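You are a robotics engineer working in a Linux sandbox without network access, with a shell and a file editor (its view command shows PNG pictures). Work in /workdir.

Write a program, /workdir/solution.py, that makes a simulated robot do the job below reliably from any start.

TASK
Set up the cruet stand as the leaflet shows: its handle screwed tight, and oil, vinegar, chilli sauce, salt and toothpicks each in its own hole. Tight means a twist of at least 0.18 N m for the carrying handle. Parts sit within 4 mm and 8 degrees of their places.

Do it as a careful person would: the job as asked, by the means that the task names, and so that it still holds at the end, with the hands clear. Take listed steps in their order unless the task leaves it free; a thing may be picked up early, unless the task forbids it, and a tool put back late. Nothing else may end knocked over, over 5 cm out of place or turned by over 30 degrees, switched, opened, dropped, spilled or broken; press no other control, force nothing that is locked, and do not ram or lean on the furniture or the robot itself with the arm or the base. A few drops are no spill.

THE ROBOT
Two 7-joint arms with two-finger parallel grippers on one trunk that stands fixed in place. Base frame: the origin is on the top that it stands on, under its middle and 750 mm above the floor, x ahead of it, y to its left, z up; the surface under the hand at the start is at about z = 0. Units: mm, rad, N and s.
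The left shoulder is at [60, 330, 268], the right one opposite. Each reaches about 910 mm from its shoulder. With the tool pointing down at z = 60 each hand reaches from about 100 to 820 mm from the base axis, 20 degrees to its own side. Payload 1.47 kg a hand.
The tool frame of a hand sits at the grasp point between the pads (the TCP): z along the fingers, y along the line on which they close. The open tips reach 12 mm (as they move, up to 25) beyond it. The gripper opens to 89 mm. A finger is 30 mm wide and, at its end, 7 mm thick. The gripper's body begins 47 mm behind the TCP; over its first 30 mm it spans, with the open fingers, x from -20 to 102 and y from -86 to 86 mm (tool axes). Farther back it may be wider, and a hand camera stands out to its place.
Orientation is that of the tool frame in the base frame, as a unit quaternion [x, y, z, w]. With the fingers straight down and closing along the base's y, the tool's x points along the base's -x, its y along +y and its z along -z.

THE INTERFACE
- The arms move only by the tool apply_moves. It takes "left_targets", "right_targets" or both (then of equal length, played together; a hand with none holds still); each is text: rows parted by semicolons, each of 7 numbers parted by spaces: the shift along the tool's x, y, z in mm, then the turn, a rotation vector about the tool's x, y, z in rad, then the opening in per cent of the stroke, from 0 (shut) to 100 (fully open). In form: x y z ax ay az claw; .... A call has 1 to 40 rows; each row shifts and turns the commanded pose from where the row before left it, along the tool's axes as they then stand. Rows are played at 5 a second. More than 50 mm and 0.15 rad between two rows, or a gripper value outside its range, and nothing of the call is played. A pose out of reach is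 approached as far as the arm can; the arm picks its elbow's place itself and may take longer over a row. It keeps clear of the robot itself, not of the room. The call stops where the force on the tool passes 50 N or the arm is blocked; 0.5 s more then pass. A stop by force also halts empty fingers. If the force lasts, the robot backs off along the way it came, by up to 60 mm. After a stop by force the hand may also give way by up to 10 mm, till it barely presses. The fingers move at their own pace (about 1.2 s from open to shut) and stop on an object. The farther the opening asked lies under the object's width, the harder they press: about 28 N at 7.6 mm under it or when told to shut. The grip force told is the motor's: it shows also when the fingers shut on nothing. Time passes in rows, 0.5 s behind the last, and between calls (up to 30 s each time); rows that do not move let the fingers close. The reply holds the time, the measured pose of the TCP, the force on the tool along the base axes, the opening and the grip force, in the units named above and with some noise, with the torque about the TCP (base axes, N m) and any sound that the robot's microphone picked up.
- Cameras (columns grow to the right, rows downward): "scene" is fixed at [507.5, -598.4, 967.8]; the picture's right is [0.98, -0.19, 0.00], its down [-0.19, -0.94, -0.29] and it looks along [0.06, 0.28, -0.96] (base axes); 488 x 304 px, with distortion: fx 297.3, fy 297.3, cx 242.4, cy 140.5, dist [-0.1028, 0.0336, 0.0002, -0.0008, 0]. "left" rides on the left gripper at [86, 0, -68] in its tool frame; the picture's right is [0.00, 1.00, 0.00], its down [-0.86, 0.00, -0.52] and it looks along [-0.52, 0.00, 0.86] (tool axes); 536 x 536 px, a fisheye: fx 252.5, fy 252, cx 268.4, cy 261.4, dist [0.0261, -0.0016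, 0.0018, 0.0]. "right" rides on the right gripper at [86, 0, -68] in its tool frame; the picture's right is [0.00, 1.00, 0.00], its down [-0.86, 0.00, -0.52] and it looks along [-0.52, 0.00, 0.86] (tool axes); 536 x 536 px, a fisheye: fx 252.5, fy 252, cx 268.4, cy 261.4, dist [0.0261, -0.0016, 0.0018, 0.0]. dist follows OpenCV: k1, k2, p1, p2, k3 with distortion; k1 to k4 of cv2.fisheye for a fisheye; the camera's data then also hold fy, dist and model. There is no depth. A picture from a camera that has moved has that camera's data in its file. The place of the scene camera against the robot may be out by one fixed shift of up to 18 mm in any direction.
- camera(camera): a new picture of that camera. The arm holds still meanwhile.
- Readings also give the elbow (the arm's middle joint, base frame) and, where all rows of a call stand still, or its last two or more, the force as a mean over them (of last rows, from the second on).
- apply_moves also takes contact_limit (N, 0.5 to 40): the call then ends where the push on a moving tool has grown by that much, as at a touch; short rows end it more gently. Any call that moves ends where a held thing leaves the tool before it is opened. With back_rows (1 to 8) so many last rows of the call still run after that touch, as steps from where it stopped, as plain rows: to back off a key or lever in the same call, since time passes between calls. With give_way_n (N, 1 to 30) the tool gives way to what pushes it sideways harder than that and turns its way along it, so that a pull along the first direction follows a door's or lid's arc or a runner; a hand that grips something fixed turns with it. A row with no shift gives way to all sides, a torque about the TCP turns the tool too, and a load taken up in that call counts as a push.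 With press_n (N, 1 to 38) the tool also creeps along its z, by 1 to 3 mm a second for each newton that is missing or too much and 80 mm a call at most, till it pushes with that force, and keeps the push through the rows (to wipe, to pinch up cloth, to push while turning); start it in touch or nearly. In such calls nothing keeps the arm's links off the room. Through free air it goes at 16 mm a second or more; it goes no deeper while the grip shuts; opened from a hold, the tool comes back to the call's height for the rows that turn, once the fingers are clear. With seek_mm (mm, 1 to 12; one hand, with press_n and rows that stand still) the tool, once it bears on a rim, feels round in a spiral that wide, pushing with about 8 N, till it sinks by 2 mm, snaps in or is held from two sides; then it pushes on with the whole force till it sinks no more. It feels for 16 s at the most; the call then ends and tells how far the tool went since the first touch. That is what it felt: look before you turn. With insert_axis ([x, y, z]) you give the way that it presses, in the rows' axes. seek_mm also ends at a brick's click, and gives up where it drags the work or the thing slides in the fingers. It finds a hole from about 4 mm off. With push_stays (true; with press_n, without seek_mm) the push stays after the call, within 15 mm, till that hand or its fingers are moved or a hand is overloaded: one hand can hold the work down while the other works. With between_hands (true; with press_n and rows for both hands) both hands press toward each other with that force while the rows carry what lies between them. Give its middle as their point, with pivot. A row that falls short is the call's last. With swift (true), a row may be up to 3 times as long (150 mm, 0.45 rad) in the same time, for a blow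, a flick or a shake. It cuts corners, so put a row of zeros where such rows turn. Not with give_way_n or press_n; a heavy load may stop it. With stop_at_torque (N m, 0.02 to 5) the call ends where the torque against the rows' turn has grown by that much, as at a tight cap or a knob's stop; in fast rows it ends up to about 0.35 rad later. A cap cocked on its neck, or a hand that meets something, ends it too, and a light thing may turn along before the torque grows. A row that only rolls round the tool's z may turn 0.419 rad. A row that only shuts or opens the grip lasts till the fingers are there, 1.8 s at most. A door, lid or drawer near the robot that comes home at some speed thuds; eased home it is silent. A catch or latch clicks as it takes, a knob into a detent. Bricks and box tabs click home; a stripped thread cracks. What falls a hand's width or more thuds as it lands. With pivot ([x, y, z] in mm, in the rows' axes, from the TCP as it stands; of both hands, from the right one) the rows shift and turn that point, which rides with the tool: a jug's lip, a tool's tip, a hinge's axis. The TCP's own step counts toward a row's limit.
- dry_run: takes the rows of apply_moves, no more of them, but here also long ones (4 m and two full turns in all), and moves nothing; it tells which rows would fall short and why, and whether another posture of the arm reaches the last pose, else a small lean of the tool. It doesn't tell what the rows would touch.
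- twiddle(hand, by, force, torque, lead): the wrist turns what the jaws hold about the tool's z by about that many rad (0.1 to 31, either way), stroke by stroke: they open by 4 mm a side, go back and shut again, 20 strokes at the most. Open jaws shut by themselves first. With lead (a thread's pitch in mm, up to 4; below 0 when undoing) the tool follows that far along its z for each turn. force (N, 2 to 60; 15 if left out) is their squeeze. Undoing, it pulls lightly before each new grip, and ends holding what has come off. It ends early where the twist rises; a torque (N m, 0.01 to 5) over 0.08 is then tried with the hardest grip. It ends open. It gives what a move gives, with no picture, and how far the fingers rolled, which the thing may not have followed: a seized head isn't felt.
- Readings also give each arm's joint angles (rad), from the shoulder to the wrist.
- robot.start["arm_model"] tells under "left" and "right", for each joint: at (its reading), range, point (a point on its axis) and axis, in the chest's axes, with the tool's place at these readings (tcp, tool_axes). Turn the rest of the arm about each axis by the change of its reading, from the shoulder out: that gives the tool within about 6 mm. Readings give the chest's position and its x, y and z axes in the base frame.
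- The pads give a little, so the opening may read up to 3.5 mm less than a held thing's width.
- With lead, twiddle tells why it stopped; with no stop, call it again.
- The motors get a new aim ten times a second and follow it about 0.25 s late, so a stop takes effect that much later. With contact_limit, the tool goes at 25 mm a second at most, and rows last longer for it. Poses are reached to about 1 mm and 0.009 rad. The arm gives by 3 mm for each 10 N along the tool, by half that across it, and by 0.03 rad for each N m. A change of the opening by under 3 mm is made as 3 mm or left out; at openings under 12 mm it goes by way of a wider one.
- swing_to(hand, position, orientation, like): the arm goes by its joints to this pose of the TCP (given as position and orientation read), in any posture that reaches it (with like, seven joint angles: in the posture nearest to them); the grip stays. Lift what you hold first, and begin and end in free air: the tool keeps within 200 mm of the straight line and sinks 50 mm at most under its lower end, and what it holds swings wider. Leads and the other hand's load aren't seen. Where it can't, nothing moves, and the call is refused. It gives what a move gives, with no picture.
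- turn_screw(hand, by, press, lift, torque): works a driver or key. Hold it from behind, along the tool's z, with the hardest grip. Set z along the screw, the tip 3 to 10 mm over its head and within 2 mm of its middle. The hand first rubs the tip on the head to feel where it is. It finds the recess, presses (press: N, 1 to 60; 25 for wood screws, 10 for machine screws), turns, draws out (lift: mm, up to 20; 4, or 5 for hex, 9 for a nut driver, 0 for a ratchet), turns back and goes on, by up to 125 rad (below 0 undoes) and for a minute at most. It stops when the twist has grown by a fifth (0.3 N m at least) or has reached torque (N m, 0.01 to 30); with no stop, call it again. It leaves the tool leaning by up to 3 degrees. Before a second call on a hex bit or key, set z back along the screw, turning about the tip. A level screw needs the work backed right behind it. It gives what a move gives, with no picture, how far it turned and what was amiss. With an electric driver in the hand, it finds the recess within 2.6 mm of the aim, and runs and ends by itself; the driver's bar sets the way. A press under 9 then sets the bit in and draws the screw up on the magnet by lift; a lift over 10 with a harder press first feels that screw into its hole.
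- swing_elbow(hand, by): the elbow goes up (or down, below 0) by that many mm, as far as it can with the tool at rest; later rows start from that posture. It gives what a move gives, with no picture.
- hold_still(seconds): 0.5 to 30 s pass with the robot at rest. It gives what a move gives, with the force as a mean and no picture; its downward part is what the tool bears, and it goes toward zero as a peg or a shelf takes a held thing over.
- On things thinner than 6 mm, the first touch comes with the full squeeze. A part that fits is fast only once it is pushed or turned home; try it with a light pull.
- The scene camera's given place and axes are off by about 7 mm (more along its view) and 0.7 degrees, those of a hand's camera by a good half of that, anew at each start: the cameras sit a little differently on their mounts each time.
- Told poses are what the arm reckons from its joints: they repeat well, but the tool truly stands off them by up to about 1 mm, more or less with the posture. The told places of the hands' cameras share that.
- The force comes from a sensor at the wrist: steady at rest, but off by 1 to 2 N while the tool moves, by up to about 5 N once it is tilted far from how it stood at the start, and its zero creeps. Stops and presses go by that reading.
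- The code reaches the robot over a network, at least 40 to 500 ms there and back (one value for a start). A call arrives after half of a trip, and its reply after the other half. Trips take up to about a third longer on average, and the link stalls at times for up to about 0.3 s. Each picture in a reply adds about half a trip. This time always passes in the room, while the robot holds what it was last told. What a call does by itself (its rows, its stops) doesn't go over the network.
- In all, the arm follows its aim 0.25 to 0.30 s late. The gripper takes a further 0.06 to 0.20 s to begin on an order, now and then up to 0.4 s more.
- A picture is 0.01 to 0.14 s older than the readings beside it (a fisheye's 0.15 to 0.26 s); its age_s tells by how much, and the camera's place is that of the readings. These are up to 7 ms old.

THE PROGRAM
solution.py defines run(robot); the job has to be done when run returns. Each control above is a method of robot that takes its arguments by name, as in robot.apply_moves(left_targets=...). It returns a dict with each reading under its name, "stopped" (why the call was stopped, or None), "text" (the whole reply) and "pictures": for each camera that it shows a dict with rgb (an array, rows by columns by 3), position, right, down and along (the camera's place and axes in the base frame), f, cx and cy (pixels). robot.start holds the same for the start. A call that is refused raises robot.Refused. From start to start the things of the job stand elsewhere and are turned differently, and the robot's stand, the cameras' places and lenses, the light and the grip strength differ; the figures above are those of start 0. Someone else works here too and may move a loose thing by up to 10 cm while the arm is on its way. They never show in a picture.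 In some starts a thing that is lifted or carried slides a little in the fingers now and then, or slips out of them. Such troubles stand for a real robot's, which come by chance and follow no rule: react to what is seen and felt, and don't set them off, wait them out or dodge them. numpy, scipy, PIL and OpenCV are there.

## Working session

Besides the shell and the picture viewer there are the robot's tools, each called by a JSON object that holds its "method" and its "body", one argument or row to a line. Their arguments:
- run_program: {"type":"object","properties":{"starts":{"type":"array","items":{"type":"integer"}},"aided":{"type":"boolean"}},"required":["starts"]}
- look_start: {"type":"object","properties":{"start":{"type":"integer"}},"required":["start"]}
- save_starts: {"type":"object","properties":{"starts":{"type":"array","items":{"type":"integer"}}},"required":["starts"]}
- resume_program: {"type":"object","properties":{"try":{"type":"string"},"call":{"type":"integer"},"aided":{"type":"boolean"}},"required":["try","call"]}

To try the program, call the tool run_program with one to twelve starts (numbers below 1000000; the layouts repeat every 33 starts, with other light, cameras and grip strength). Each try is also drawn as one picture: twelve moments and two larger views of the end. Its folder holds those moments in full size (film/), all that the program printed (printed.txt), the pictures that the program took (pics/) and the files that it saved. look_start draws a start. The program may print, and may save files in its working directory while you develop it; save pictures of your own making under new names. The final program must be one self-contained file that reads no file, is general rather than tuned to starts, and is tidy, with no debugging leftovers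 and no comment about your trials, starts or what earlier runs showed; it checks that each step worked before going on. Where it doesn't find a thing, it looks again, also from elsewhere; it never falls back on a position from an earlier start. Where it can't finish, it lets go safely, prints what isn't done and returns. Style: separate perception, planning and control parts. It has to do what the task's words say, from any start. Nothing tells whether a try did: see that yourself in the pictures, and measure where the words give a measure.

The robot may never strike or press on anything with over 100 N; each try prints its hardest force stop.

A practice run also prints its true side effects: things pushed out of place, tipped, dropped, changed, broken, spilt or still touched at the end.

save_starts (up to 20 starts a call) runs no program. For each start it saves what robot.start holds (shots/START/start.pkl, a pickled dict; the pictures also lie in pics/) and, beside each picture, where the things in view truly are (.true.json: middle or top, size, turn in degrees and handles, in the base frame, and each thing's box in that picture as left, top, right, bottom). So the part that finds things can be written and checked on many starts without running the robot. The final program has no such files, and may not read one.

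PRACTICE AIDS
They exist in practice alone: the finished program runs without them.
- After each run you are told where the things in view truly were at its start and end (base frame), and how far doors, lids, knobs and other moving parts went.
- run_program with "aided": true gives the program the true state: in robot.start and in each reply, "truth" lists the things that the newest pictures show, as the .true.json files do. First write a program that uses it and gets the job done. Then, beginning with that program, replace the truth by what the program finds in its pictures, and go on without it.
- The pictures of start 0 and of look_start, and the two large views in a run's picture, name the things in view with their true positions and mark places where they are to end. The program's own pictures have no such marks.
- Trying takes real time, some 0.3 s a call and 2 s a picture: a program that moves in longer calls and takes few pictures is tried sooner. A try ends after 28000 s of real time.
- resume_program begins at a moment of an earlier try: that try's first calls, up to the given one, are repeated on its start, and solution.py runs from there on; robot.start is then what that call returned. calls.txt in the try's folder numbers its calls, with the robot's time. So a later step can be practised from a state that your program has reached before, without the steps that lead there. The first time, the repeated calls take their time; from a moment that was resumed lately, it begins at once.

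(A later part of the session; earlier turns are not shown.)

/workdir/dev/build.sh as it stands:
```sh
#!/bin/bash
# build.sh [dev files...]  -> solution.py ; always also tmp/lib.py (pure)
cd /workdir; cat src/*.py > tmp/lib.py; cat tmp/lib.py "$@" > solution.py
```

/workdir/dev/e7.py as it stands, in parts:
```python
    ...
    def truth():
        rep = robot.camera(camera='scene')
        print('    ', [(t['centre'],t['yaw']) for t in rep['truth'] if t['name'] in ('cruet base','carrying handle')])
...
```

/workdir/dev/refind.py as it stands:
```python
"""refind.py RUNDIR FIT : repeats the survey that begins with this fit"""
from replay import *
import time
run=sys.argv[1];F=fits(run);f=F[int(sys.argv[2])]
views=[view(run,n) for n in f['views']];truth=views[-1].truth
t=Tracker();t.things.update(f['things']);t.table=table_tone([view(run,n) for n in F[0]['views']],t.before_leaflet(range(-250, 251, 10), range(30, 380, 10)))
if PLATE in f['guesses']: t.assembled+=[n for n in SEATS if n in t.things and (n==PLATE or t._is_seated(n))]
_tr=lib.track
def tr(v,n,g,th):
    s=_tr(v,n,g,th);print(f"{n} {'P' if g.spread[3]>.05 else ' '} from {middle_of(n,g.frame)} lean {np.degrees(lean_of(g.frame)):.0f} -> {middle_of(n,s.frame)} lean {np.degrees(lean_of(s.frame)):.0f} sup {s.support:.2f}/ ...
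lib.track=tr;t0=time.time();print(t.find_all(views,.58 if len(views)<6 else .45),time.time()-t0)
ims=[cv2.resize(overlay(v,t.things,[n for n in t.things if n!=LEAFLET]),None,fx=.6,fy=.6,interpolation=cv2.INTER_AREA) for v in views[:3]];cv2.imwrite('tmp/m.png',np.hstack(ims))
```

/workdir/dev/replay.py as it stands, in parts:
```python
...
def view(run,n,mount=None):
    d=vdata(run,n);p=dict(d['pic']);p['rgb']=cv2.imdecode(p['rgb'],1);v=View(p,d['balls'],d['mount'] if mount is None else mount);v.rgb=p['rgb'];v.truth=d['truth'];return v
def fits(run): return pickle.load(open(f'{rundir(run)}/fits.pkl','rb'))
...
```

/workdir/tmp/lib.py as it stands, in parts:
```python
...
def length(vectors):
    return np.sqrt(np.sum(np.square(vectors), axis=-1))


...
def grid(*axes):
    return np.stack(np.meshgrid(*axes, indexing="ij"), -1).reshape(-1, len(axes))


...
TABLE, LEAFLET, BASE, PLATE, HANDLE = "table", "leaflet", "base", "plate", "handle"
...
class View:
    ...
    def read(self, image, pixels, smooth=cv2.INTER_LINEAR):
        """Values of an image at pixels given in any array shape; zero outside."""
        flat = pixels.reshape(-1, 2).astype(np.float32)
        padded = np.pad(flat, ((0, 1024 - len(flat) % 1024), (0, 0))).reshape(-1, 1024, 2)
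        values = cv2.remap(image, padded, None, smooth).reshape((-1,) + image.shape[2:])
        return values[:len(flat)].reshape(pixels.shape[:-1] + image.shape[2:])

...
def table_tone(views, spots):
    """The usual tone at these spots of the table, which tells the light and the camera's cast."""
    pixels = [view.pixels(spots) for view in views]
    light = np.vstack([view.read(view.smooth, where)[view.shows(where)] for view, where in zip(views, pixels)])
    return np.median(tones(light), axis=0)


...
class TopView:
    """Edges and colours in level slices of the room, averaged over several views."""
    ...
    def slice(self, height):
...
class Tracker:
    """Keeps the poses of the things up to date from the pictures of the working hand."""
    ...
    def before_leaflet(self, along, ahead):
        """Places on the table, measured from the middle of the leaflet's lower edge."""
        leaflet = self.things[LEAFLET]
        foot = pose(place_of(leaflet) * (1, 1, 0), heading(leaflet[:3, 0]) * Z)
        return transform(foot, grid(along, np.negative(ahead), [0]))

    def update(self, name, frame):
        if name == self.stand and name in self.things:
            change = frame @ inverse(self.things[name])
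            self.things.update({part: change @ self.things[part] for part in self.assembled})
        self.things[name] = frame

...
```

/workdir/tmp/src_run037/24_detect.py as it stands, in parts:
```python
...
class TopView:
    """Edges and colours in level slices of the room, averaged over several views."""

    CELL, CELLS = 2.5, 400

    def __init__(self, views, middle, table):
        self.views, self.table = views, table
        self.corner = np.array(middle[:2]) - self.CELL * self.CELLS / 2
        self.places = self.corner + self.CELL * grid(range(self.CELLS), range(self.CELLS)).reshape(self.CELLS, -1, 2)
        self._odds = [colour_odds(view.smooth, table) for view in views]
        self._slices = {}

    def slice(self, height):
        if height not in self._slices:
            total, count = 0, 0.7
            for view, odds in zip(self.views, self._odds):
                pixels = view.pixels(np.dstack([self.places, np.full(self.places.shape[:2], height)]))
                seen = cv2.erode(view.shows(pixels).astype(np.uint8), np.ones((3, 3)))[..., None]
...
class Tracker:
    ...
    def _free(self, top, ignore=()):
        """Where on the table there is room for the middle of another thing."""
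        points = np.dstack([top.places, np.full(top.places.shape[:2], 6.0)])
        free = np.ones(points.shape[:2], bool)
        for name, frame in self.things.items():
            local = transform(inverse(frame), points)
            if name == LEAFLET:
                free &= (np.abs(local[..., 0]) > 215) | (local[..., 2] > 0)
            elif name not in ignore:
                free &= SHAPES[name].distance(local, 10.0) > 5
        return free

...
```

{"method": "run_program", "body": {
  "starts": [20,23,26,29],
  "aided": true
}}

```text
start 20: the program ran to its end; ended at 1434 s after 669 calls; force stops 0; side effects: none; picture: runs/045_start20/film.png
truly, at the start (base frame, mm): cruet base middle [374.0, 342.0, 37.0], turned 141.0 degrees; cruet plate middle [658.0, 263.0, 10.0], turned -8.0 degrees; olive oil cruet middle [227.0, 434.0, 63.0], turned -173.0 degrees; vinegar cruet middle [332.0, 538.0, 63.0], turned 154.0 degrees; chilli sauce cruet middle [346.0, 625.0, 48.0], turned -95.0 degrees; salt shaker middle [499.0, 470.0, 35.0], turned 38.0 degrees; toothpick holder middle [433.0, 501.0, 38.0], turned -115.0 degrees; carrying handle middle [426.0, 595.0, 14.0], turned -170.0 degrees; leaflet middle [298.0, 53.0, 133.0], turned 124.0 degrees
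truly, at the end (base frame, mm): cruet base middle [373.0, 343.0, 37.0], turned 144.0 degrees; cruet plate middle [373.0, 342.0, 52.0], turned -36.0 degrees; olive oil cruet middle [345.0, 391.0, 77.0], turned -90.0 degrees; vinegar cruet middle [429.0, 332.0, 77.0], turned 29.0 degrees; chilli sauce cruet middle [352.0, 314.0, 62.0], turned -122.0 degrees; salt shaker middle [310.0, 349.0, 49.0], turned 2.0 degrees; toothpick holder middle [400.0, 284.0, 52.0], turned -33.0 degrees; carrying handle middle [373.0, 343.0, 117.0], turned -128.0 degrees; leaflet middle [300.0, 49.0, 133.0], turned 125.0 degrees
Setback: the toothpick holder lies where the fingers can't get round it.
HEM chilli sauce [128.  -4.  17.] wall at [100.  -3.   1.]
Setback: hemmed on purpose.
Setback: the chilli sauce is no longer where it was.
Setback: the chilli sauce lies where the fingers can't get round it.
Setback: the chilli sauce is no longer where it was.
All parts are in their places. The handle is tight, at 0.26 N m.

start 23: the program ran to its end; ended at 1964 s after 813 calls; force stops 0; side effects: none; picture: runs/045_start23/film.png
truly, at the start (base frame, mm): cruet base middle [477.0, 237.0, 37.0], turned -5.0 degrees; cruet plate middle [728.0, 259.0, 10.0], turned 129.0 degrees; olive oil cruet middle [250.0, 354.0, 63.0], turned 98.0 degrees; vinegar cruet middle [389.0, 395.0, 63.0], turned -4.0 degrees; chilli sauce cruet middle [313.0, 551.0, 48.0], turned 11.0 degrees; salt shaker middle [385.0, 572.0, 35.0], turned -127.0 degrees; toothpick holder middle [289.0, 427.0, 38.0], turned -60.0 degrees; carrying handle middle [484.0, 487.0, 14.0], turned 48.0 degrees; leaflet middle [280.0, 74.0, 133.0], turned 143.0 degrees
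truly, at the end (base frame, mm): cruet base middle [479.0, 237.0, 37.0], turned -7.0 degrees; cruet plate middle [479.0, 236.0, 52.0], turned 173.0 degrees; olive oil cruet middle [527.0, 207.0, 77.0], turned 32.0 degrees; vinegar cruet middle [425.0, 218.0, 77.0], turned 50.0 degrees; chilli sauce cruet middle [313.0, 551.0, 48.0], turned 11.0 degrees; salt shaker middle [385.0, 572.0, 35.0], turned -127.0 degrees; toothpick holder middle [594.0, 241.0, 14.0], turned 173.0 degrees; carrying handle middle [479.0, 237.0, 117.0], turned -7.0 degrees; leaflet middle [280.0, 74.0, 133.0], turned 143.0 degrees
k holder is nowhere to be seen.
Setback: the toothpick holder is nowhere to be seen.
Setback: the toothpick holder lies where the fingers can't get round it.
Setback: no clear way was found.
Setback: the toothpick holder is nowhere to be seen.
Setback: the toothpick holder is nowhere to be seen.
Giving up: the toothpick holder is nowhere to be seen.
Not done: toothpick holder, salt, chilli sauce.

start 26: the program ran to its end; ended at 1416 s after 722 calls; force stops 0; side effects: none; picture: runs/045_start26/film.png
truly, at the start (base frame, mm): cruet base middle [453.0, -359.0, 37.0], turned 179.0 degrees; cruet plate middle [354.0, -525.0, 10.0], turned 135.0 degrees; olive oil cruet middle [520.0, -143.0, 63.0], turned 40.0 degrees; vinegar cruet middle [612.0, -449.0, 63.0], turned 143.0 degrees; chilli sauce cruet middle [717.0, -355.0, 48.0], turned -94.0 degrees; salt shaker middle [673.0, -274.0, 35.0], turned 84.0 degrees; toothpick holder middle [741.0, -235.0, 38.0], turned -52.0 degrees; carrying handle middle [634.0, -157.0, 14.0], turned -89.0 degrees; leaflet middle [289.0, -68.0, 133.0], turned 47.0 degrees
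truly, at the end (base frame, mm): cruet base middle [451.0, -358.0, 37.0], turned -179.0 degrees; cruet plate middle [450.0, -358.0, 52.0], turned -180.0 degrees; olive oil cruet middle [501.0, -380.0, 77.0], turned -34.0 degrees; vinegar cruet middle [397.0, -382.0, 77.0], turned 124.0 degrees; chilli sauce cruet middle [451.0, -322.0, 62.0], turned -101.0 degrees; salt shaker middle [506.0, -324.0, 49.0], turned 20.0 degrees; toothpick holder middle [393.0, -326.0, 52.0], turned 175.0 degrees; carrying handle middle [451.0, -358.0, 117.0], turned -147.0 degrees; leaflet middle [289.0, -68.0, 133.0], turned 47.0 degrees
k: the toothpick holder lies where the fingers can't get round it.
Setback: the toothpick holder lies where the fingers can't get round it.
Setback: the toothpick holder lies where the fingers can't get round it.
Setback: the toothpick holder lies where the fingers can't get round it.
Setback: the chilli sauce is not in the fingers.
All parts are in their places. The handle is tight, at 0.26 N m.

start 29: the program ran to its end; ended at 1872 s after 852 calls; force stops 0; side effects: none; picture: runs/045_start29/film.png
truly, at the start (base frame, mm): cruet base middle [431.0, 332.0, 37.0], turned -56.0 degrees; cruet plate middle [686.0, 299.0, 10.0], turned 44.0 degrees; olive oil cruet middle [451.0, 515.0, 63.0], turned 76.0 degrees; vinegar cruet middle [384.0, 672.0, 63.0], turned -2.0 degrees; chilli sauce cruet middle [274.0, 513.0, 48.0], turned -85.0 degrees; salt shaker middle [128.0, 440.0, 35.0], turned -67.0 degrees; toothpick holder middle [357.0, 518.0, 38.0], turned -58.0 degrees; carrying handle middle [587.0, 445.0, 14.0], turned 60.0 degrees; leaflet middle [333.0, 146.0, 133.0], turned 135.0 degrees
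truly, at the end (base frame, mm): cruet base middle [432.0, 326.0, 37.0], turned -53.0 degrees; cruet plate middle [432.0, 325.0, 52.0], turned -53.0 degrees; olive oil cruet middle [421.0, 380.0, 77.0], turned 131.0 degrees; vinegar cruet middle [482.0, 297.0, 77.0], turned -56.0 degrees; chilli sauce cruet middle [402.0, 303.0, 62.0], turned 85.0 degrees; salt shaker middle [371.0, 351.0, 49.0], turned 66.0 degrees; toothpick holder middle [440.0, 260.0, 52.0], turned 95.0 degrees; carrying handle middle [432.0, 326.0, 117.0], turned -144.0 degrees; leaflet middle [333.0, 146.0, 133.0], turned 135.0 degrees
 purpose.
Setback: the salt lies where the fingers can't get round it.
Setback: the salt lies where the fingers can't get round it.
Setback: the salt lies where the fingers can't get round it.
Setback: the salt is no longer where it was.
Setback: the salt had to be laid in the open first.
Setback: the salt is no longer where it was.
All parts are in their places. The handle is tight, at 0.27 N m.
```

```bash
cd /workdir && grep "^HEM" runs/045_start*/log.txt; grep -B5 "^HEM tooth" runs/045_start20/log.txt | cut -c1-170; cat tmp/hunts.py; grep -n "^def track" -A22 src/22_fit.py; grep -n "^def resting" -A8 src/22_fit.py; sed -n '/^HEM/,$p' runs/045_start23/log.txt | grep -A3 "== survey" | grep "^ fit" | head -3; sed -n '/^HEM/,$p' runs/045_start23/log.txt | grep  "^ fit" | head -2
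```

```text
runs/045_start20/log.txt:HEM toothpick holder [-224.  207.   15.] wall at [-221.  219.    1.]
runs/045_start20/log.txt:HEM chilli sauce [128.  -4.  17.] wall at [100.  -3.   1.]
runs/045_start23/log.txt:HEM toothpick holder [-113.  -18.   15.] wall at [-100.  -17.    1.]
runs/045_start26/log.txt:HEM toothpick holder [-11. -74.  14.] wall at [-17. -60.   0.]
runs/045_start29/log.txt:HEM toothpick holder [-113.   -7.   15.] wall at [-100.  -11.    1.]
runs/045_start29/log.txt:HEM salt [-116.   -9.   18.] wall at [-100.   -5.    1.]
  #308 635s apply  p [492.2, 82.2, 180.1] w 0.0/16 F [0.0, 0.0, -0.3] Tz 0.01  
  #309 642s apply {'contact_limit': 4} p [492.6, 82.4, 33.1] w 0.0/17 F [-0.3, 0.1, -0.4] Tz 0.03  
  #310 647s apply {'contact_limit': 2} p [458.8, 59.4, 33.1] w 0.0/17 F [1.3, 0.7, 0.3] Tz 0.02  
  #311 648s apply  p [464.9, 63.7, 32.3] w 0.0/16 F [0.2, 0.0, -0.1] Tz 0.01  
  #312 655s apply {'contact_limit': 10} p [465.2, 62.4, 180.4] w 0.0/17 F [0.2, 0.2, -0.4] Tz 0.02  
HEM toothpick holder [-224.  207.   15.] wall at [-221.  219.    1.]
import sys,pickle,glob,re;sys.path[:0]=['/workdir/tmp','/workdir/dev']
from lib import *
for d in sorted(glob.glob('runs/0[23]*_start*')):
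    if d<'runs/026': continue
    fits=pickle.load(open(d+'/fits.pkl','rb'));L={}
    for l in open(d+'/log.txt'):
        m=re.match(r' fit(\d+) ([a-z ]+): .* lean ([\d.]+) .* sup ([\d.]+)/(\d+) err \[(.*)\] truetilt (\d+)',l)
        if m: L[int(m[1])]=(m[2],float(m[3])-float(m[7]),float(m[4]),int(m[5]),length(np.array(m[6].split(),float)))
    for i,f in enumerate(fits):
        if f['a']==((4,4,3,2,2),) and len(f['views'])==1 and i in L and i-1 in L:
            a,b=L[i-1],L[i]
            take=b[2]*b[3]>1.25*a[2]*a[3];c=b if take else a
            ok=c[2]>.45 and c[3]>=25
            if (take and ok) or (ok and (c[4]>4 or abs(c[1])>5)) or (not ok and min(a[4],b[4])<4):
                print(d[5:],i,a[0][:5],f"first {a[2]:.2f}/{a[3]} e{a[4]:.0f} l{a[1]:.0f} | hunt {b[2]:.2f}/{b[3]} e{b[4]:.0f} l{b[1]:.0f}",'TAKE' if take else '','ok' if ok else 'REJ')
151:def track(views, name, guess, things):
152-    """Sighting of a thing near a guess, with a wider search if it isn't right there."""
153-    near = fit(views, {name: guess}, things)[0][name]
154-    if near.support < 0.6 and not near.hidden:
155-        found = guess._replace(frame=hunt(views, name, guess, things))
156-        far = fit(views, {name: found}, things, (4, 4, 3, 2, 2))[0][name]
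157-        if far.support > near.support and far.support * far.points > 1.25 * near.support * near.points:
158-            return far
159-    return near
19:def resting(name, frame, spread=10.0):
20-    return Guess(frame, pose(middle_of(name, frame)), (spread, spread, 0.5, 0.002, 0.002, spread / 60))
21-
22-
23-def propped(name, frame):
24-    """What has fallen may rest on other things, at any height and slant."""
25-    return Guess(frame, pose(middle_of(name, frame)), (4, 4, 6, 0.1, 0.1, 0.06))
26-
27-
 fit180 plate: [479.8 236.6  41.5] yaw 173.2 lean 0.1 moved [-0.3 -0.  -0. ] sup 0.87/1223 err [ 0.8  0.6 -0.5] truetilt 0
 fit181 chilli sauce: [313.1 551.3  -0.4] yaw 1.2 lean 0.0 moved [-0.3 -0.1 -0.1] sup 0.81/411 err [ 0.1  0.3 -0.7] truetilt 0
```

```bash
cd /workdir && sed -n 1,150p src/22_fit.py; cd dev && python refind.py ../runs/045_start23 180 2>&1 | tail -3; cd .. && PYTHONPATH=dev:tmp python dev/refind.py runs/045_start23 180 2>&1 | grep -v "^oil\|^vin\|^chil\|^salt" | cut -c1-170
```

```text
# A pose that is roughly known: it may be off by spread (3 shifts, 3 turns) in the anchor's axes.
Guess = namedtuple("Guess", "frame anchor spread")


class Sighting(namedtuple("Sighting", "frame support points")):
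    """A fitted pose, the share of its outline's points that lie on edges, and how many points are in sight."""

    @property
    def hidden(self):
        return self.points < 25

    @property
    def convincing(self):
        return not self.hidden and self.support > 0.45


def resting(name, frame, spread=10.0):
    return Guess(frame, pose(middle_of(name, frame)), (spread, spread, 0.5, 0.002, 0.002, spread / 60))


def propped(name, frame):
    """What has fallen may rest on other things, at any height and slant."""
    return Guess(frame, pose(middle_of(name, frame)), (4, 4, 6, 0.1, 0.1, 0.06))


def pinched(frame, tool):
    """Between the pads a thing can slide and swivel, but hardly move across them."""
    return Guess(frame, tool @ pose(12 * Z), (3, 0.4, 3, 0.006, 0.07, 0.08))


def varied(guess, change):
    return guess.anchor @ pose(change[..., :3], change[..., 3:]) @ inverse(guess.anchor) @ guess.frame


def in_sight(view, points, things):
    """Which points the view shows, with neither the robot nor one of the things in between."""
    distance = length(view.eye - points)
    seen = view.shows(view.pixels(points), distance)
    shares = np.minimum(np.r_[1:16:1.5, 16:160:4, 160:450:8] / distance[seen, None], 1)
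    rays = points[seen, None] + shares[..., None] * (view.eye - points[seen, None])
    hidden = np.zeros(len(rays), bool)
    for name, frame in things.items():
        hidden |= np.any(SHAPES[name].distance(transform(inverse(frame), rays), reach=0.0) < -0.3, axis=1)
    seen[seen] = ~hidden
    return seen


def visible_outline(view, name, things):
    """The edges of a thing that the view shows, in the thing's own frame."""
    eye = transform(inverse(things[name]), [view.eye])[0]
    local, along = SHAPES[name].outline(eye)
    end_on = np.abs(np.sum(along * (eye - local), axis=1)) > 0.9 * length(eye - local)
    keep = ~end_on & in_sight(view, transform(things[name], local), things)
    return local[keep], along[keep]


def edge_normals(view, points, along, camera=None):
    pixels = view.pixels(points, camera)
    tangent = view.pixels(points + 0.5 * along, camera) - pixels
    return pixels, tangent[..., ::-1] * (-1, 1) / (length(tangent)[..., None] + 1e-9)


def edge_match(view, pixels, normals, tolerance):
    """How well each of a stack of outlines lies on the picture's edges."""
    doubled = np.stack([normals[..., 0] ** 2 - normals[..., 1] ** 2, 2 * np.prod(normals, axis=-1)], axis=-1)
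    return np.sum(view.read(view.edge_map(tolerance), pixels) * doubled, axis=(1, 2))


def edge_offsets(view, pixels, normals, reach, distance):
    """How far along its normal the picture's edge lies from each pixel; nan where there is none."""
    if reach > 10:  # so far off, only the outline as a whole can be told from other edges
        shifts = grid(*[np.arange(-reach, reach + 1, 1.5)] * 2)
        return normals @ shifts[np.argmax(edge_match(view, pixels + shifts[:, None], normals, 1.5))]
    steps = np.arange(-reach - 1.5, reach + 1.51, 0.5)
    line = pixels[:, None] + steps[:, None] * normals[:, None]
    beside = (normals[:, ::-1] * (1, -1))[:, None]
    profile = sum(view.read(view.smooth, line + side * beside, cv2.INTER_CUBIC) for side in (-1, 0, 1)) / 3
    slope = length(profile[:, 2:] - profile[:, :-2])
    before, here, after, steps = slope[:, :-2], slope[:, 1:-1], slope[:, 2:], steps[2:-2]
    peaks = (here >= after) & (here > before) & (here > 0.04 * length(profile[:, 2:-2]) + 0.002)
    peaks &= view.shows(line[:, 2:-2], distance[:, None])
    best = np.arange(len(pixels)), np.argmax(here * peaks * np.exp(-(steps / reach) ** 2), axis=1)
    between = 0.25 * (before - after)[best] / ((before - 2 * here + after)[best] - 1e-9)
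    return np.where(peaks[best], steps[best[1]] + between, np.nan)


def fit(views, guesses, things, reaches=(6, 6, 4, 4, 3, 2, 2), mount_spread=(1e-3,) * 3 + (1e-5,) * 3):
    """Moves the guessed things until their edges lie on those in the pictures.

    With a mount_spread the camera's seat on the hand is fitted too. Returns a Sighting
    for each thing, and the camera's correction.
    """
    names = list(guesses)
    state = np.zeros((len(names) + 1, 6))
    prior = 1 / np.square(np.concatenate([guesses[name].spread for name in names] + [mount_spread]))

    def moved():
        return {name: varied(guess, change) for (name, guess), change in zip(guesses.items(), state)}

    def leverage(frame, points, pull):
        return np.c_[pull @ frame[:3, :3], np.cross(points - place_of(frame), pull) @ frame[:3, :3]]

    for stage, reach in enumerate(reaches):
        frames = moved()
        if stage in (0, len(reaches) - 2):
            outlines = [(view, index, *visible_outline(view, name, things | frames))
                        for view in views for index, name in enumerate(names)]
        stiffness, force = np.diag(prior), -prior * state.ravel()
        hits, counts = np.zeros((2, len(names)))
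        for view, index, local, along in outlines:
            if len(local) < 10:
                continue
            frame, camera = frames[names[index]], view.frame @ pose(*state[-1].reshape(2, 3))
            points = transform(frame, local)
            pixels, normals = edge_normals(view, points, along @ frame[:3, :3].T, camera)
            offset = np.nan_to_num(edge_offsets(view, pixels, normals, reach, length(points - view.eye)), nan=1e3)
            pull = np.sum((view.pixels(points + np.eye(3)[:, None], camera) - pixels) * normals, axis=-1).T
            slope = np.c_[leverage(guesses[names[index]].anchor, points, pull), -leverage(camera, points, pull)]
            weight = 0.5 / (1 + (offset / (0.4 * reach)) ** 2) ** 2
            columns = np.r_[6 * index:6 * index + 6, -6:0]
            stiffness[np.ix_(columns, columns)] += slope.T @ (weight[:, None] * slope)
            force[columns] += slope.T @ (weight * offset)
            hits[index] += np.sum(np.abs(offset) < 1)
            counts[index] += len(offset)
        state += np.linalg.solve(stiffness, force).reshape(-1, 6)
    sightings = {name: Sighting(frame, hit / max(count, 1), count)
                 for (name, frame), hit, count in zip(moved().items(), hits, counts)}
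    return sightings, pose(*state[-1].reshape(2, 3))


def hunt(views, name, guess, things):
    """The pose whose outline matches best, in a wide range round a guess."""
    random = np.random.default_rng(0)
    spread = 2.5 * np.array(guess.spread)
    changes = random.uniform(-1.5, 1.5, (1500, 6)) * spread
    outlines = [[part[::len(part) // 90 + 1] for part in visible_outline(view, name, things | {name: guess.frame})]
                for view in views]
    for stage, tolerance in enumerate((4, 4, 2.5, 2.5, 1.5, 1.5)):
        frames, score = varied(guess, changes), 0
        for view, (local, along) in zip(views, outlines):
            pixels, normals = edge_normals(view, transform(frames, local), along @ np.swapaxes(frames[:, :3, :3], 1, 2))
            score = score + edge_match(view, pixels, normals, tolerance)
        best = changes[np.argsort(-score)[:15]]
        scatter = random.normal(size=(375, 6)) * spread * 0.25 * 0.6 ** stage
        changes = np.vstack([best, np.repeat(best, 25, axis=0) + scatter])
    return varied(guess, best[0])


toothpick holder P from [875.64 -40.03  64.2 ] lean 90 -> [873.91 -35.72  74.59] lean 93 sup 0.35/235 col 0.26 true [594.0, 241.0, 14.0] 90
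toothpick holder P from [893.14 -67.53  64.2 ] lean 90 -> [892.77 -65.91  69.58] lean 95 sup 0.42/202 col 0.39 true [594.0, 241.0, 14.0] 90
['toothpick holder'] 23.61694049835205
Traceback (most recent call last):
  File "/workdir/dev/refind.py", line 2, in <module>
    from replay import *
  File "/workdir/dev/replay.py", line 2, in <module>
    import lib;from lib import *
    ^^^^^^^^^^
  File "/workdir/tmp/lib.py", line 12, in <module>
    import cv2
ModuleNotFoundError: No module named 'cv2'
```

```bash
cd /workdir && python dev/refind.py runs/045_start23 180 2>&1 | grep -v "^oil\|^vin\|^chil\|^salt" | cut -c1-170
```

```text
plate   from [480.1  236.61  51.56] lean 0 -> [479.83 236.58  51.51] lean 0 sup 0.87/1223 col 0.42 true [479.0, 236.0, 52.0] 0
toothpick holder   from [625.17 236.33  14.2 ] lean 90 -> [623.5  234.88  14.35] lean 90 sup 0.27/401 col 0.00 true [594.0, 241.0, 14.0] 90
toothpick holder   from [625.17 236.33  14.2 ] lean 90 -> [623.5  234.88  14.35] lean 90 sup 0.27/401 col 0.00 true [594.0, 241.0, 14.0] 90
toothpick holder   from [ 955.64 -165.03   38.95] lean 0 -> [ 956.01 -163.47   38.93] lean 0 sup 0.38/168 col 0.48 true [594.0, 241.0, 14.0] 90
toothpick holder   from [903.14 -75.03  38.95] lean 0 -> [902.43 -76.15  39.  ] lean 0 sup 0.34/236 col 0.49 true [594.0, 241.0, 14.0] 90
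toothpick holder   from [ 935.64 -142.53   38.95] lean 0 -> [ 927.46 -129.66   37.81] lean 0 sup 0.37/228 col 0.40 true [594.0, 241.0, 14.0] 90
toothpick holder   from [ 945.64 -120.03   14.2 ] lean 90 -> [ 944.7  -117.85   14.21] lean 90 sup 0.44/199 col 0.66 true [594.0, 241.0, 14.0] 90
toothpick holder   from [925.64 -97.53  14.2 ] lean 90 -> [925.84 -98.09  14.27] lean 90 sup 0.44/237 col 0.65 true [594.0, 241.0, 14.0] 90
toothpick holder   from [900.64 -62.53  14.2 ] lean 90 -> [900.71 -59.05  14.21] lean 90 sup 0.49/233 col 0.44 true [594.0, 241.0, 14.0] 90
toothpick holder P from [ 945.64 -160.03   53.95] lean 0 -> [ 946.81 -160.18   53.6 ] lean 4 sup 0.36/155 col 0.54 true [594.0, 241.0, 14.0] 90
toothpick holder P from [313.14 552.47  53.95] lean 0 -> [316.08 547.98  54.89] lean 10 sup 0.43/295 col 0.00 true [594.0, 241.0, 14.0] 90
toothpick holder P from [920.64 -90.03  29.2 ] lean 90 -> [922.84 -92.2   24.17] lean 91 sup 0.44/236 col 0.73 true [594.0, 241.0, 14.0] 90
toothpick holder P from [895.64 -55.03  29.2 ] lean 90 -> [894.61 -51.58  32.03] lean 89 sup 0.40/237 col 0.51 true [594.0, 241.0, 14.0] 90
toothpick holder P from [ 928.14 -142.53   88.95] lean 0 -> [ 926.99 -141.99   85.93] lean 7 sup 0.44/142 col 0.60 true [594.0, 241.0, 14.0] 90
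toothpick holder P from [518.14 222.47  88.95] lean 0 -> [516.53 221.82  84.63] lean 2 sup 0.51/243 col 0.39 true [594.0, 241.0, 14.0] 90
toothpick holder P from [875.64 -40.03  64.2 ] lean 90 -> [873.91 -35.72  74.59] lean 93 sup 0.35/235 col 0.26 true [594.0, 241.0, 14.0] 90
toothpick holder P from [893.14 -67.53  64.2 ] lean 90 -> [892.77 -65.91  69.58] lean 95 sup 0.42/202 col 0.39 true [594.0, 241.0, 14.0] 90
['toothpick holder'] 22.110235452651978
```

View /workdir/tmp/m.png

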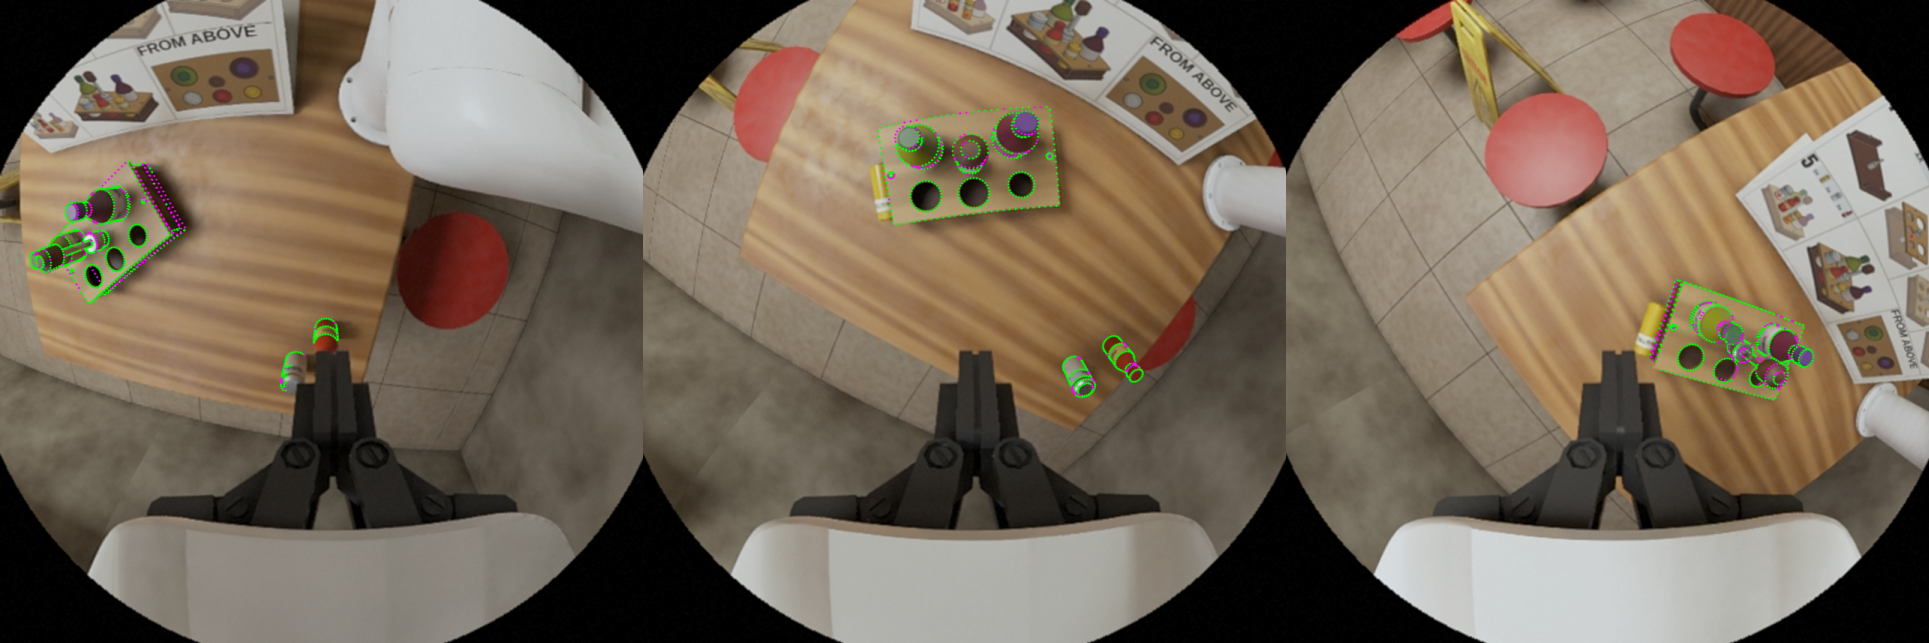

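```bash
cd /workdir && cat dev/replay.py; cat > dev/ontable.py <<'EOF'
from replay import *
import glob
rows=[];ims=[]
runs=sorted(d for d in glob.glob('runs/0[34]*_start*') if __import__('os').path.exists(d+'/fits.pkl') and d[5:8] in('030','031','033','042','044','045'))
for run in runs:
    F=fits(run);t=Tracker();t.things.update(F[0]['things'])
    t.table=table_tone([view(run,n) for n in F[0]['views']],t.before_leaflet(range(-250, 251, 10), range(30, 380, 10)))
    sets=sorted({tuple(f['views']) for f in F if len(f['views'])==5})
    lo=(9,);
    for vs in sets[:1]+sets[1:][-2:]:
        views=[view(run,n) for n in vs];top=TopView(views,t.before_leaflet([0],[230])[0],t.table)
        m=cv2.GaussianBlur(top.slice(0)[2],(0,0),25)
        for n,tr in views[-1].truth.items():
            if n==LEAFLET or tr['centre'][2]>125 or tr['centre'][2]<0: continue
            c=np.clip(np.round((np.array(tr['centre'][:2])-top.corner)/2.5).astype(int),0,399);lo=min(lo,(round(float(m[c[0],c[1]]),2),n))
    print(run[5:],lo,end='; ',flush=True)
    if len(ims)<8 and (run.endswith('t23') or hash(run)%6==0): ims.append(np.vstack([top.slice(0)[2]*255,(m>.12)*100+(m>.2)*100])[::2,::2])
cv2.imwrite('tmp/m.png',np.hstack(ims).clip(0,255).astype(np.uint8))
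EOF
python dev/ontable.py
```

```text
import sys;sys.path[:0]=['/workdir/dev','/workdir/tmp']
import lib;from lib import *
import pickle,glob
np.set_printoptions(precision=2,suppress=True,linewidth=200)
def rundir(n): return glob.glob(f'/workdir/runs/{int(n):03d}_*')[0] if str(n).isdigit() else n
def vdata(run,n): return pickle.load(open(f'{rundir(run)}/view{n:03d}.pkl','rb'))
def view(run,n,mount=None):
    d=vdata(run,n);p=dict(d['pic']);p['rgb']=cv2.imdecode(p['rgb'],1);v=View(p,d['balls'],d['mount'] if mount is None else mount);v.rgb=p['rgb'];v.truth=d['truth'];return v
def fits(run): return pickle.load(open(f'{rundir(run)}/fits.pkl','rb'))
def overlay(v,things,names,z=2,g=.75):
    im=cv2.resize(np.uint8(255*(v.rgb[:,:,::-1]/255)**g),None,fx=z,fy=z,interpolation=cv2.INTER_CUBIC)
    for n in names:
        l,a=visible_outline(v,n,things)
        if not len(l): continue
        px,nn=edge_normals(v,transform(things[n],l),a@things[n][:3,:3].T);o=edge_offsets(v,px,nn,2,length(transform(things[n],l)-v.eye))
        for p,k in zip(px,o): cv2.circle(im,tuple(np.int32(((p+.5)*z-.5)*8)),10,(0,255,0) if abs(k)<1 else (255,0,255),-1,cv2.LINE_AA,3)
    return im
def show_fit(run,i,z=2):
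    f=fits(run)[i];th=f['things']|{n:r[0] for n,r in f['res'].items()}
    return [overlay(view(run,n,vdata(run,n)['mount']@f['mount']),th,list(f['res']),z) for n in f['views']]
if __name__=='__main__':
    ims=[im for i in sys.argv[2:] for im in show_fit(sys.argv[1],int(i))]
    ims=[im[:860,40:-40] for im in ims]
    cv2.imwrite('tmp/m.png',np.hstack(ims))
030_start146 (0.19, 'plate'); 030_start147 (0.25, 'base'); 030_start148 (0.22, 'plate'); 030_start149 (0.24, 'base'); 030_start150 (0.24, 'base'); 030_start151 (0.23, 'base'); 030_start152 (0.24, 'base'); 030_start153 (0.18, 'plate'); 030_start154 (0.23, 'base'); 030_start155 (0.22, 'base'); 030_start156 (0.24, 'base'); 030_start157 (0.24, 'base'); 031_start158 (0.17, 'plate'); 031_start159 (0.21, 'base'); 031_start160 (0.25, 'base'); 031_start161 (0.24, 'base'); 031_start162 (0.22, 'base'); 031_start163 (0.27, 'base'); 031_start164 (0.24, 'base'); 031_start165 (0.16, 'plate'); 031_start166 (0.24, 'base'); 031_start167 (0.26, 'base'); 031_start168 (0.17, 'plate'); 031_start169 (0.25, 'base'); 033_start170 (0.19, 'plate'); 033_start171 (0.26, 'base'); 033_start172 (0.21, 'plate'); 033_start173 (0.17, 'plate'); 033_start174 (0.23, 'base'); 033_start175 (0.25, 'base'); 033_start177 (0.26, 'base'); 033_start178 (0.16, 'plate'); 033_start193 (0.24, 'base'); 033_start199 (0.24, 'base'); 033_start202 (0.26, 'base'); 042_start1 (0.22, 'base'); 042_start10 (0.26, 'base'); 042_start13 (0.15, 'plate'); 042_start16 (0.23, 'base'); 042_start4 (0.22, 'plate'); 042_start7 (0.23, 'base'); 044_start14 (0.2, 'plate'); 044_start20 (0.22, 'base'); 044_start23 (0.24, 'base'); 044_start5 (0.24, 'base'); 045_start20 (0.22, 'base'); 045_start23 (0.24, 'base'); 045_start26 (0.2, 'base'); 045_start29 (0.23, 'base'); 
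```

View /workdir/tmp/m.png

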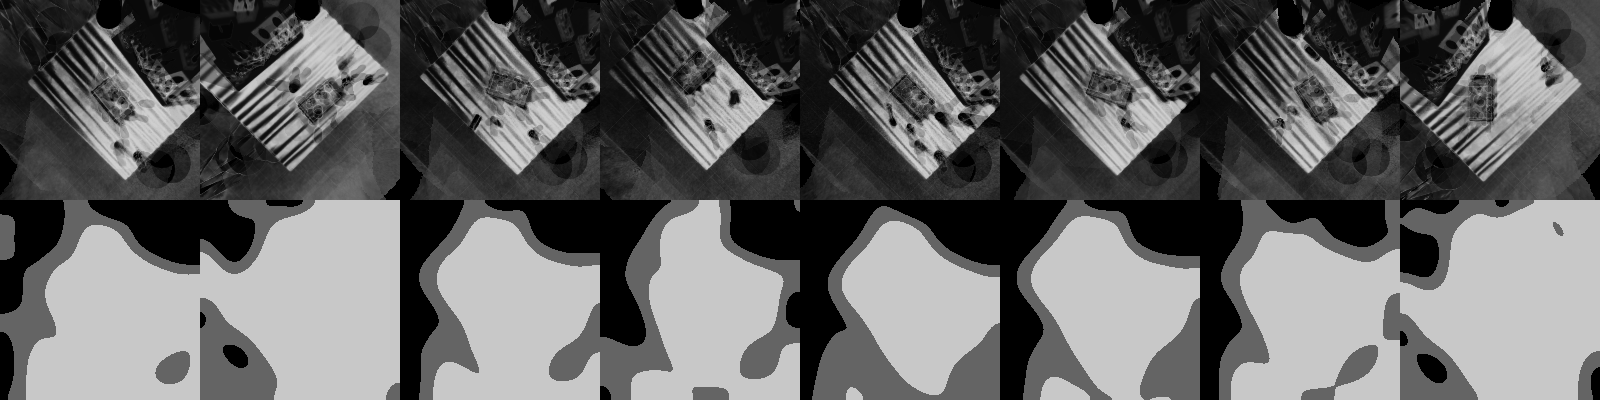

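```bash
cd /workdir && python - <<'EOF'
p='src/24_detect.py';s=open(p).read()
s=s.replace('''        free = np.ones(points.shape[:2], bool)
''','''        free = length(top.places - top.middle) < top.RADIUS
''')
s=s.replace('''    CELL, CELLS = 2.5, 400

    def __init__(self, views, middle, table):
        self.views, self.table = views, table
        self.corner = np.array(middle[:2]) - self.CELL * self.CELLS / 2
        self.places = self.corner + self.CELL * grid(range(self.CELLS), range(self.CELLS)).reshape(self.CELLS, -1, 2)
''','''    CELL, RADIUS = 2.5, 500  # the table lies within the radius round the middle

    def __init__(self, views, middle, table):
        self.views, self.middle, self.table = views, middle[:2], table
        steps = np.arange(-self.RADIUS, self.RADIUS, self.CELL)
        self.places = self.middle + grid(steps, steps).reshape(len(steps), -1, 2)
''')
open(p,'w').write(s)
EOF
grep -n "corner\|CELLS" src/*.py; dev/build.sh; python dev/refind.py runs/045_start23 180 2>&1 | grep -v "^oil\|^vin\|^chil\|^salt" | cut -c1-170; n=$(sed -n '/^HEM/,$p' runs/044_start23/log.txt | grep  "^ fit" | head -1 | sed 's/ fit\([0-9]*\).*/\1/');  python dev/refind.py runs/044_start23 $n 2>&1 | grep -v "^oil\|^vin\|^chil\|^salt" | cut -c1-170
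```

```text
src/10_models.py:98:    boxes: (low corner, high corner); turned: (x, y, [(z, radius), ...]), with an entry for
src/10_models.py:107:        corners = self.boxes + [np.array([[*(axis - p[:, 1].max()), p[0, 0]], [*(axis + p[:, 1].max()), p[-1, 0]]])
src/10_models.py:109:        self.low, self.high = np.min(np.vstack(corners), axis=0), np.max(np.vstack(corners), axis=0)
src/10_models.py:122:            best = np.minimum(best, self._corner(np.maximum(low - points, points - high)))
src/10_models.py:128:                    best = np.minimum(best, self._corner(beyond))
src/10_models.py:151:    def _corner(beyond):
src/10_models.py:170:            corners = grid(*zip(low, high))
src/10_models.py:171:            segments += [(a, b) for a in corners for b in corners if np.sum(b > a) == 1 and np.all(b >= a)]
src/30_planning.py:34:            lift = 15 * abs(np.sin(pitch)) if name == PLATE else 0  # keeps the fingers' corners off the plate
plate   from [480.1  236.61  51.56] lean 0 -> [479.83 236.58  51.51] lean 0 sup 0.87/1223 col 0.42 true [479.0, 236.0, 52.0] 0
toothpick holder   from [625.17 236.33  14.2 ] lean 90 -> [623.5  234.88  14.35] lean 90 sup 0.27/401 col 0.00 true [594.0, 241.0, 14.0] 90
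toothpick holder   from [625.17 236.33  14.2 ] lean 90 -> [623.5  234.88  14.35] lean 90 sup 0.27/401 col 0.00 true [594.0, 241.0, 14.0] 90
toothpick holder   from [600.64 227.47  38.95] lean 0 -> [599.21 229.2   38.99] lean 0 sup 0.30/442 col 0.33 true [594.0, 241.0, 14.0] 90
toothpick holder   from [608.14 274.97  38.95] lean 0 -> [607.1  275.98  38.85] lean 0 sup 0.19/399 col 0.33 true [594.0, 241.0, 14.0] 90
toothpick holder   from [333.14 542.47  38.95] lean 0 -> [329.89 542.07  38.93] lean 0 sup 0.32/357 col 0.15 true [594.0, 241.0, 14.0] 90
toothpick holder   from [223.14 237.47  14.2 ] lean 90 -> [216.9  230.01  14.22] lean 90 sup 0.51/228 col 0.00 true [594.0, 241.0, 14.0] 90
toothpick holder   from [198.14 257.47  14.2 ] lean 90 -> [195.85 253.14  14.2 ] lean 90 sup 0.36/267 col 0.00 true [594.0, 241.0, 14.0] 90
toothpick holder   from [255.64 212.47  14.2 ] lean 90 -> [249.44 204.83  14.23] lean 90 sup 0.50/232 col 0.00 true [594.0, 241.0, 14.0] 90
toothpick holder P from [313.14 552.47  53.95] lean 0 -> [316.08 547.98  54.89] lean 10 sup 0.43/295 col 0.00 true [594.0, 241.0, 14.0] 90
toothpick holder P from [388.14 572.47  53.95] lean 0 -> [386.67 573.49  48.1 ] lean 2 sup 0.53/219 col 0.01 true [594.0, 241.0, 14.0] 90
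toothpick holder P from [225.64 242.47  29.2 ] lean 90 -> [225.45 243.92  26.79] lean 90 sup 0.41/384 col 0.00 true [594.0, 241.0, 14.0] 90
toothpick holder P from [250.64 222.47  29.2 ] lean 90 -> [253.16 223.49  29.93] lean 92 sup 0.35/380 col 0.00 true [594.0, 241.0, 14.0] 90
toothpick holder P from [518.14 222.47  88.95] lean 0 -> [516.53 221.82  84.63] lean 2 sup 0.51/243 col 0.39 true [594.0, 241.0, 14.0] 90
toothpick holder P from [485.64 269.97  88.95] lean 0 -> [486.14 270.28  89.58] lean 2 sup 0.39/422 col 0.00 true [594.0, 241.0, 14.0] 90
toothpick holder P from [270.64 257.47  64.2 ] lean 90 -> [273.44 243.07  86.17] lean 82 sup 0.32/404 col 0.00 true [594.0, 241.0, 14.0] 90
toothpick holder P from [370.64 124.97  64.2 ] lean 90 -> [369.53 124.73  66.39] lean 93 sup 0.47/404 col 0.00 true [594.0, 241.0, 14.0] 90
['toothpick holder'] 21.60795760154724
plate   from [480.82 238.48  51.84] lean 0 -> [481.13 238.33  51.77] lean 0 sup 0.86/1209 col 0.41 true [480.0, 238.0, 52.0] 0
toothpick holder   from [336.45 239.53  14.2 ] lean 90 -> [337.81 241.41  14.07] lean 90 sup 0.27/375 col 0.01 true [366.0, 241.0, 14.0] 90
toothpick holder   from [336.45 239.53  14.2 ] lean 90 -> [337.81 241.41  14.07] lean 90 sup 0.27/375 col 0.01 true [366.0, 241.0, 14.0] 90
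toothpick holder   from [365.64 228.41  38.95] lean 0 -> [368.11 228.85  39.02] lean 0 sup 0.38/336 col 0.34 true [366.0, 241.0, 14.0] 90
toothpick holder   from [368.14 268.41  38.95] lean 0 -> [369.46 268.28  38.87] lean 0 sup 0.37/379 col 0.32 true [366.0, 241.0, 14.0] 90
toothpick holder   from [150.64 275.91  38.95] lean 0 -> [151.93 273.46  38.82] lean 0 sup 0.38/344 col 0.01 true [366.0, 241.0, 14.0] 90
toothpick holder   from [223.14 235.91  14.2 ] lean 90 -> [216.64 229.7   14.19] lean 90 sup 0.53/229 col 0.00 true [366.0, 241.0, 14.0] 90
toothpick holder   from [198.14 255.91  14.2 ] lean 90 -> [192.03 248.37  14.1 ] lean 90 sup 0.61/248 col 0.00 true [366.0, 241.0, 14.0] 90
toothpick holder   from [255.64 210.91  14.2 ] lean 90 -> [250.98 203.37  14.21] lean 90 sup 0.53/234 col 0.00 true [366.0, 241.0, 14.0] 90
toothpick holder P from [313.14 550.91  53.95] lean 0 -> [314.24 548.82  49.41] lean 12 sup 0.45/265 col 0.00 true [366.0, 241.0, 14.0] 90
toothpick holder P from [390.64 570.91  53.95] lean 0 -> [389.62 569.64  53.  ] lean 2 sup 0.55/291 col 0.01 true [366.0, 241.0, 14.0] 90
toothpick holder P from [223.14 243.41  29.2 ] lean 90 -> [222.91 245.71  26.82] lean 90 sup 0.42/375 col 0.00 true [366.0, 241.0, 14.0] 90
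toothpick holder P from [248.14 223.41  29.2 ] lean 90 -> [250.76 225.36  28.76] lean 90 sup 0.39/379 col 0.00 true [366.0, 241.0, 14.0] 90
toothpick holder P from [483.14 273.41  88.95] lean 0 -> [484.86 272.86  87.75] lean 2 sup 0.36/437 col 0.01 true [366.0, 241.0, 14.0] 90
toothpick holder P from [520.64 225.91  88.95] lean 0 -> [521.63 227.5   86.96] lean 3 sup 0.46/267 col 0.44 true [366.0, 241.0, 14.0] 90
toothpick holder P from [370.64 125.91  64.2 ] lean 90 -> [370.28 125.02  66.36] lean 92 sup 0.49/407 col 0.00 true [366.0, 241.0, 14.0] 90
toothpick holder P from [273.14 255.91  64.2 ] lean 90 -> [275.16 244.58  87.59] lean 83 sup 0.43/405 col 0.00 true [366.0, 241.0, 14.0] 90
['toothpick holder'] 22.43484091758728
```

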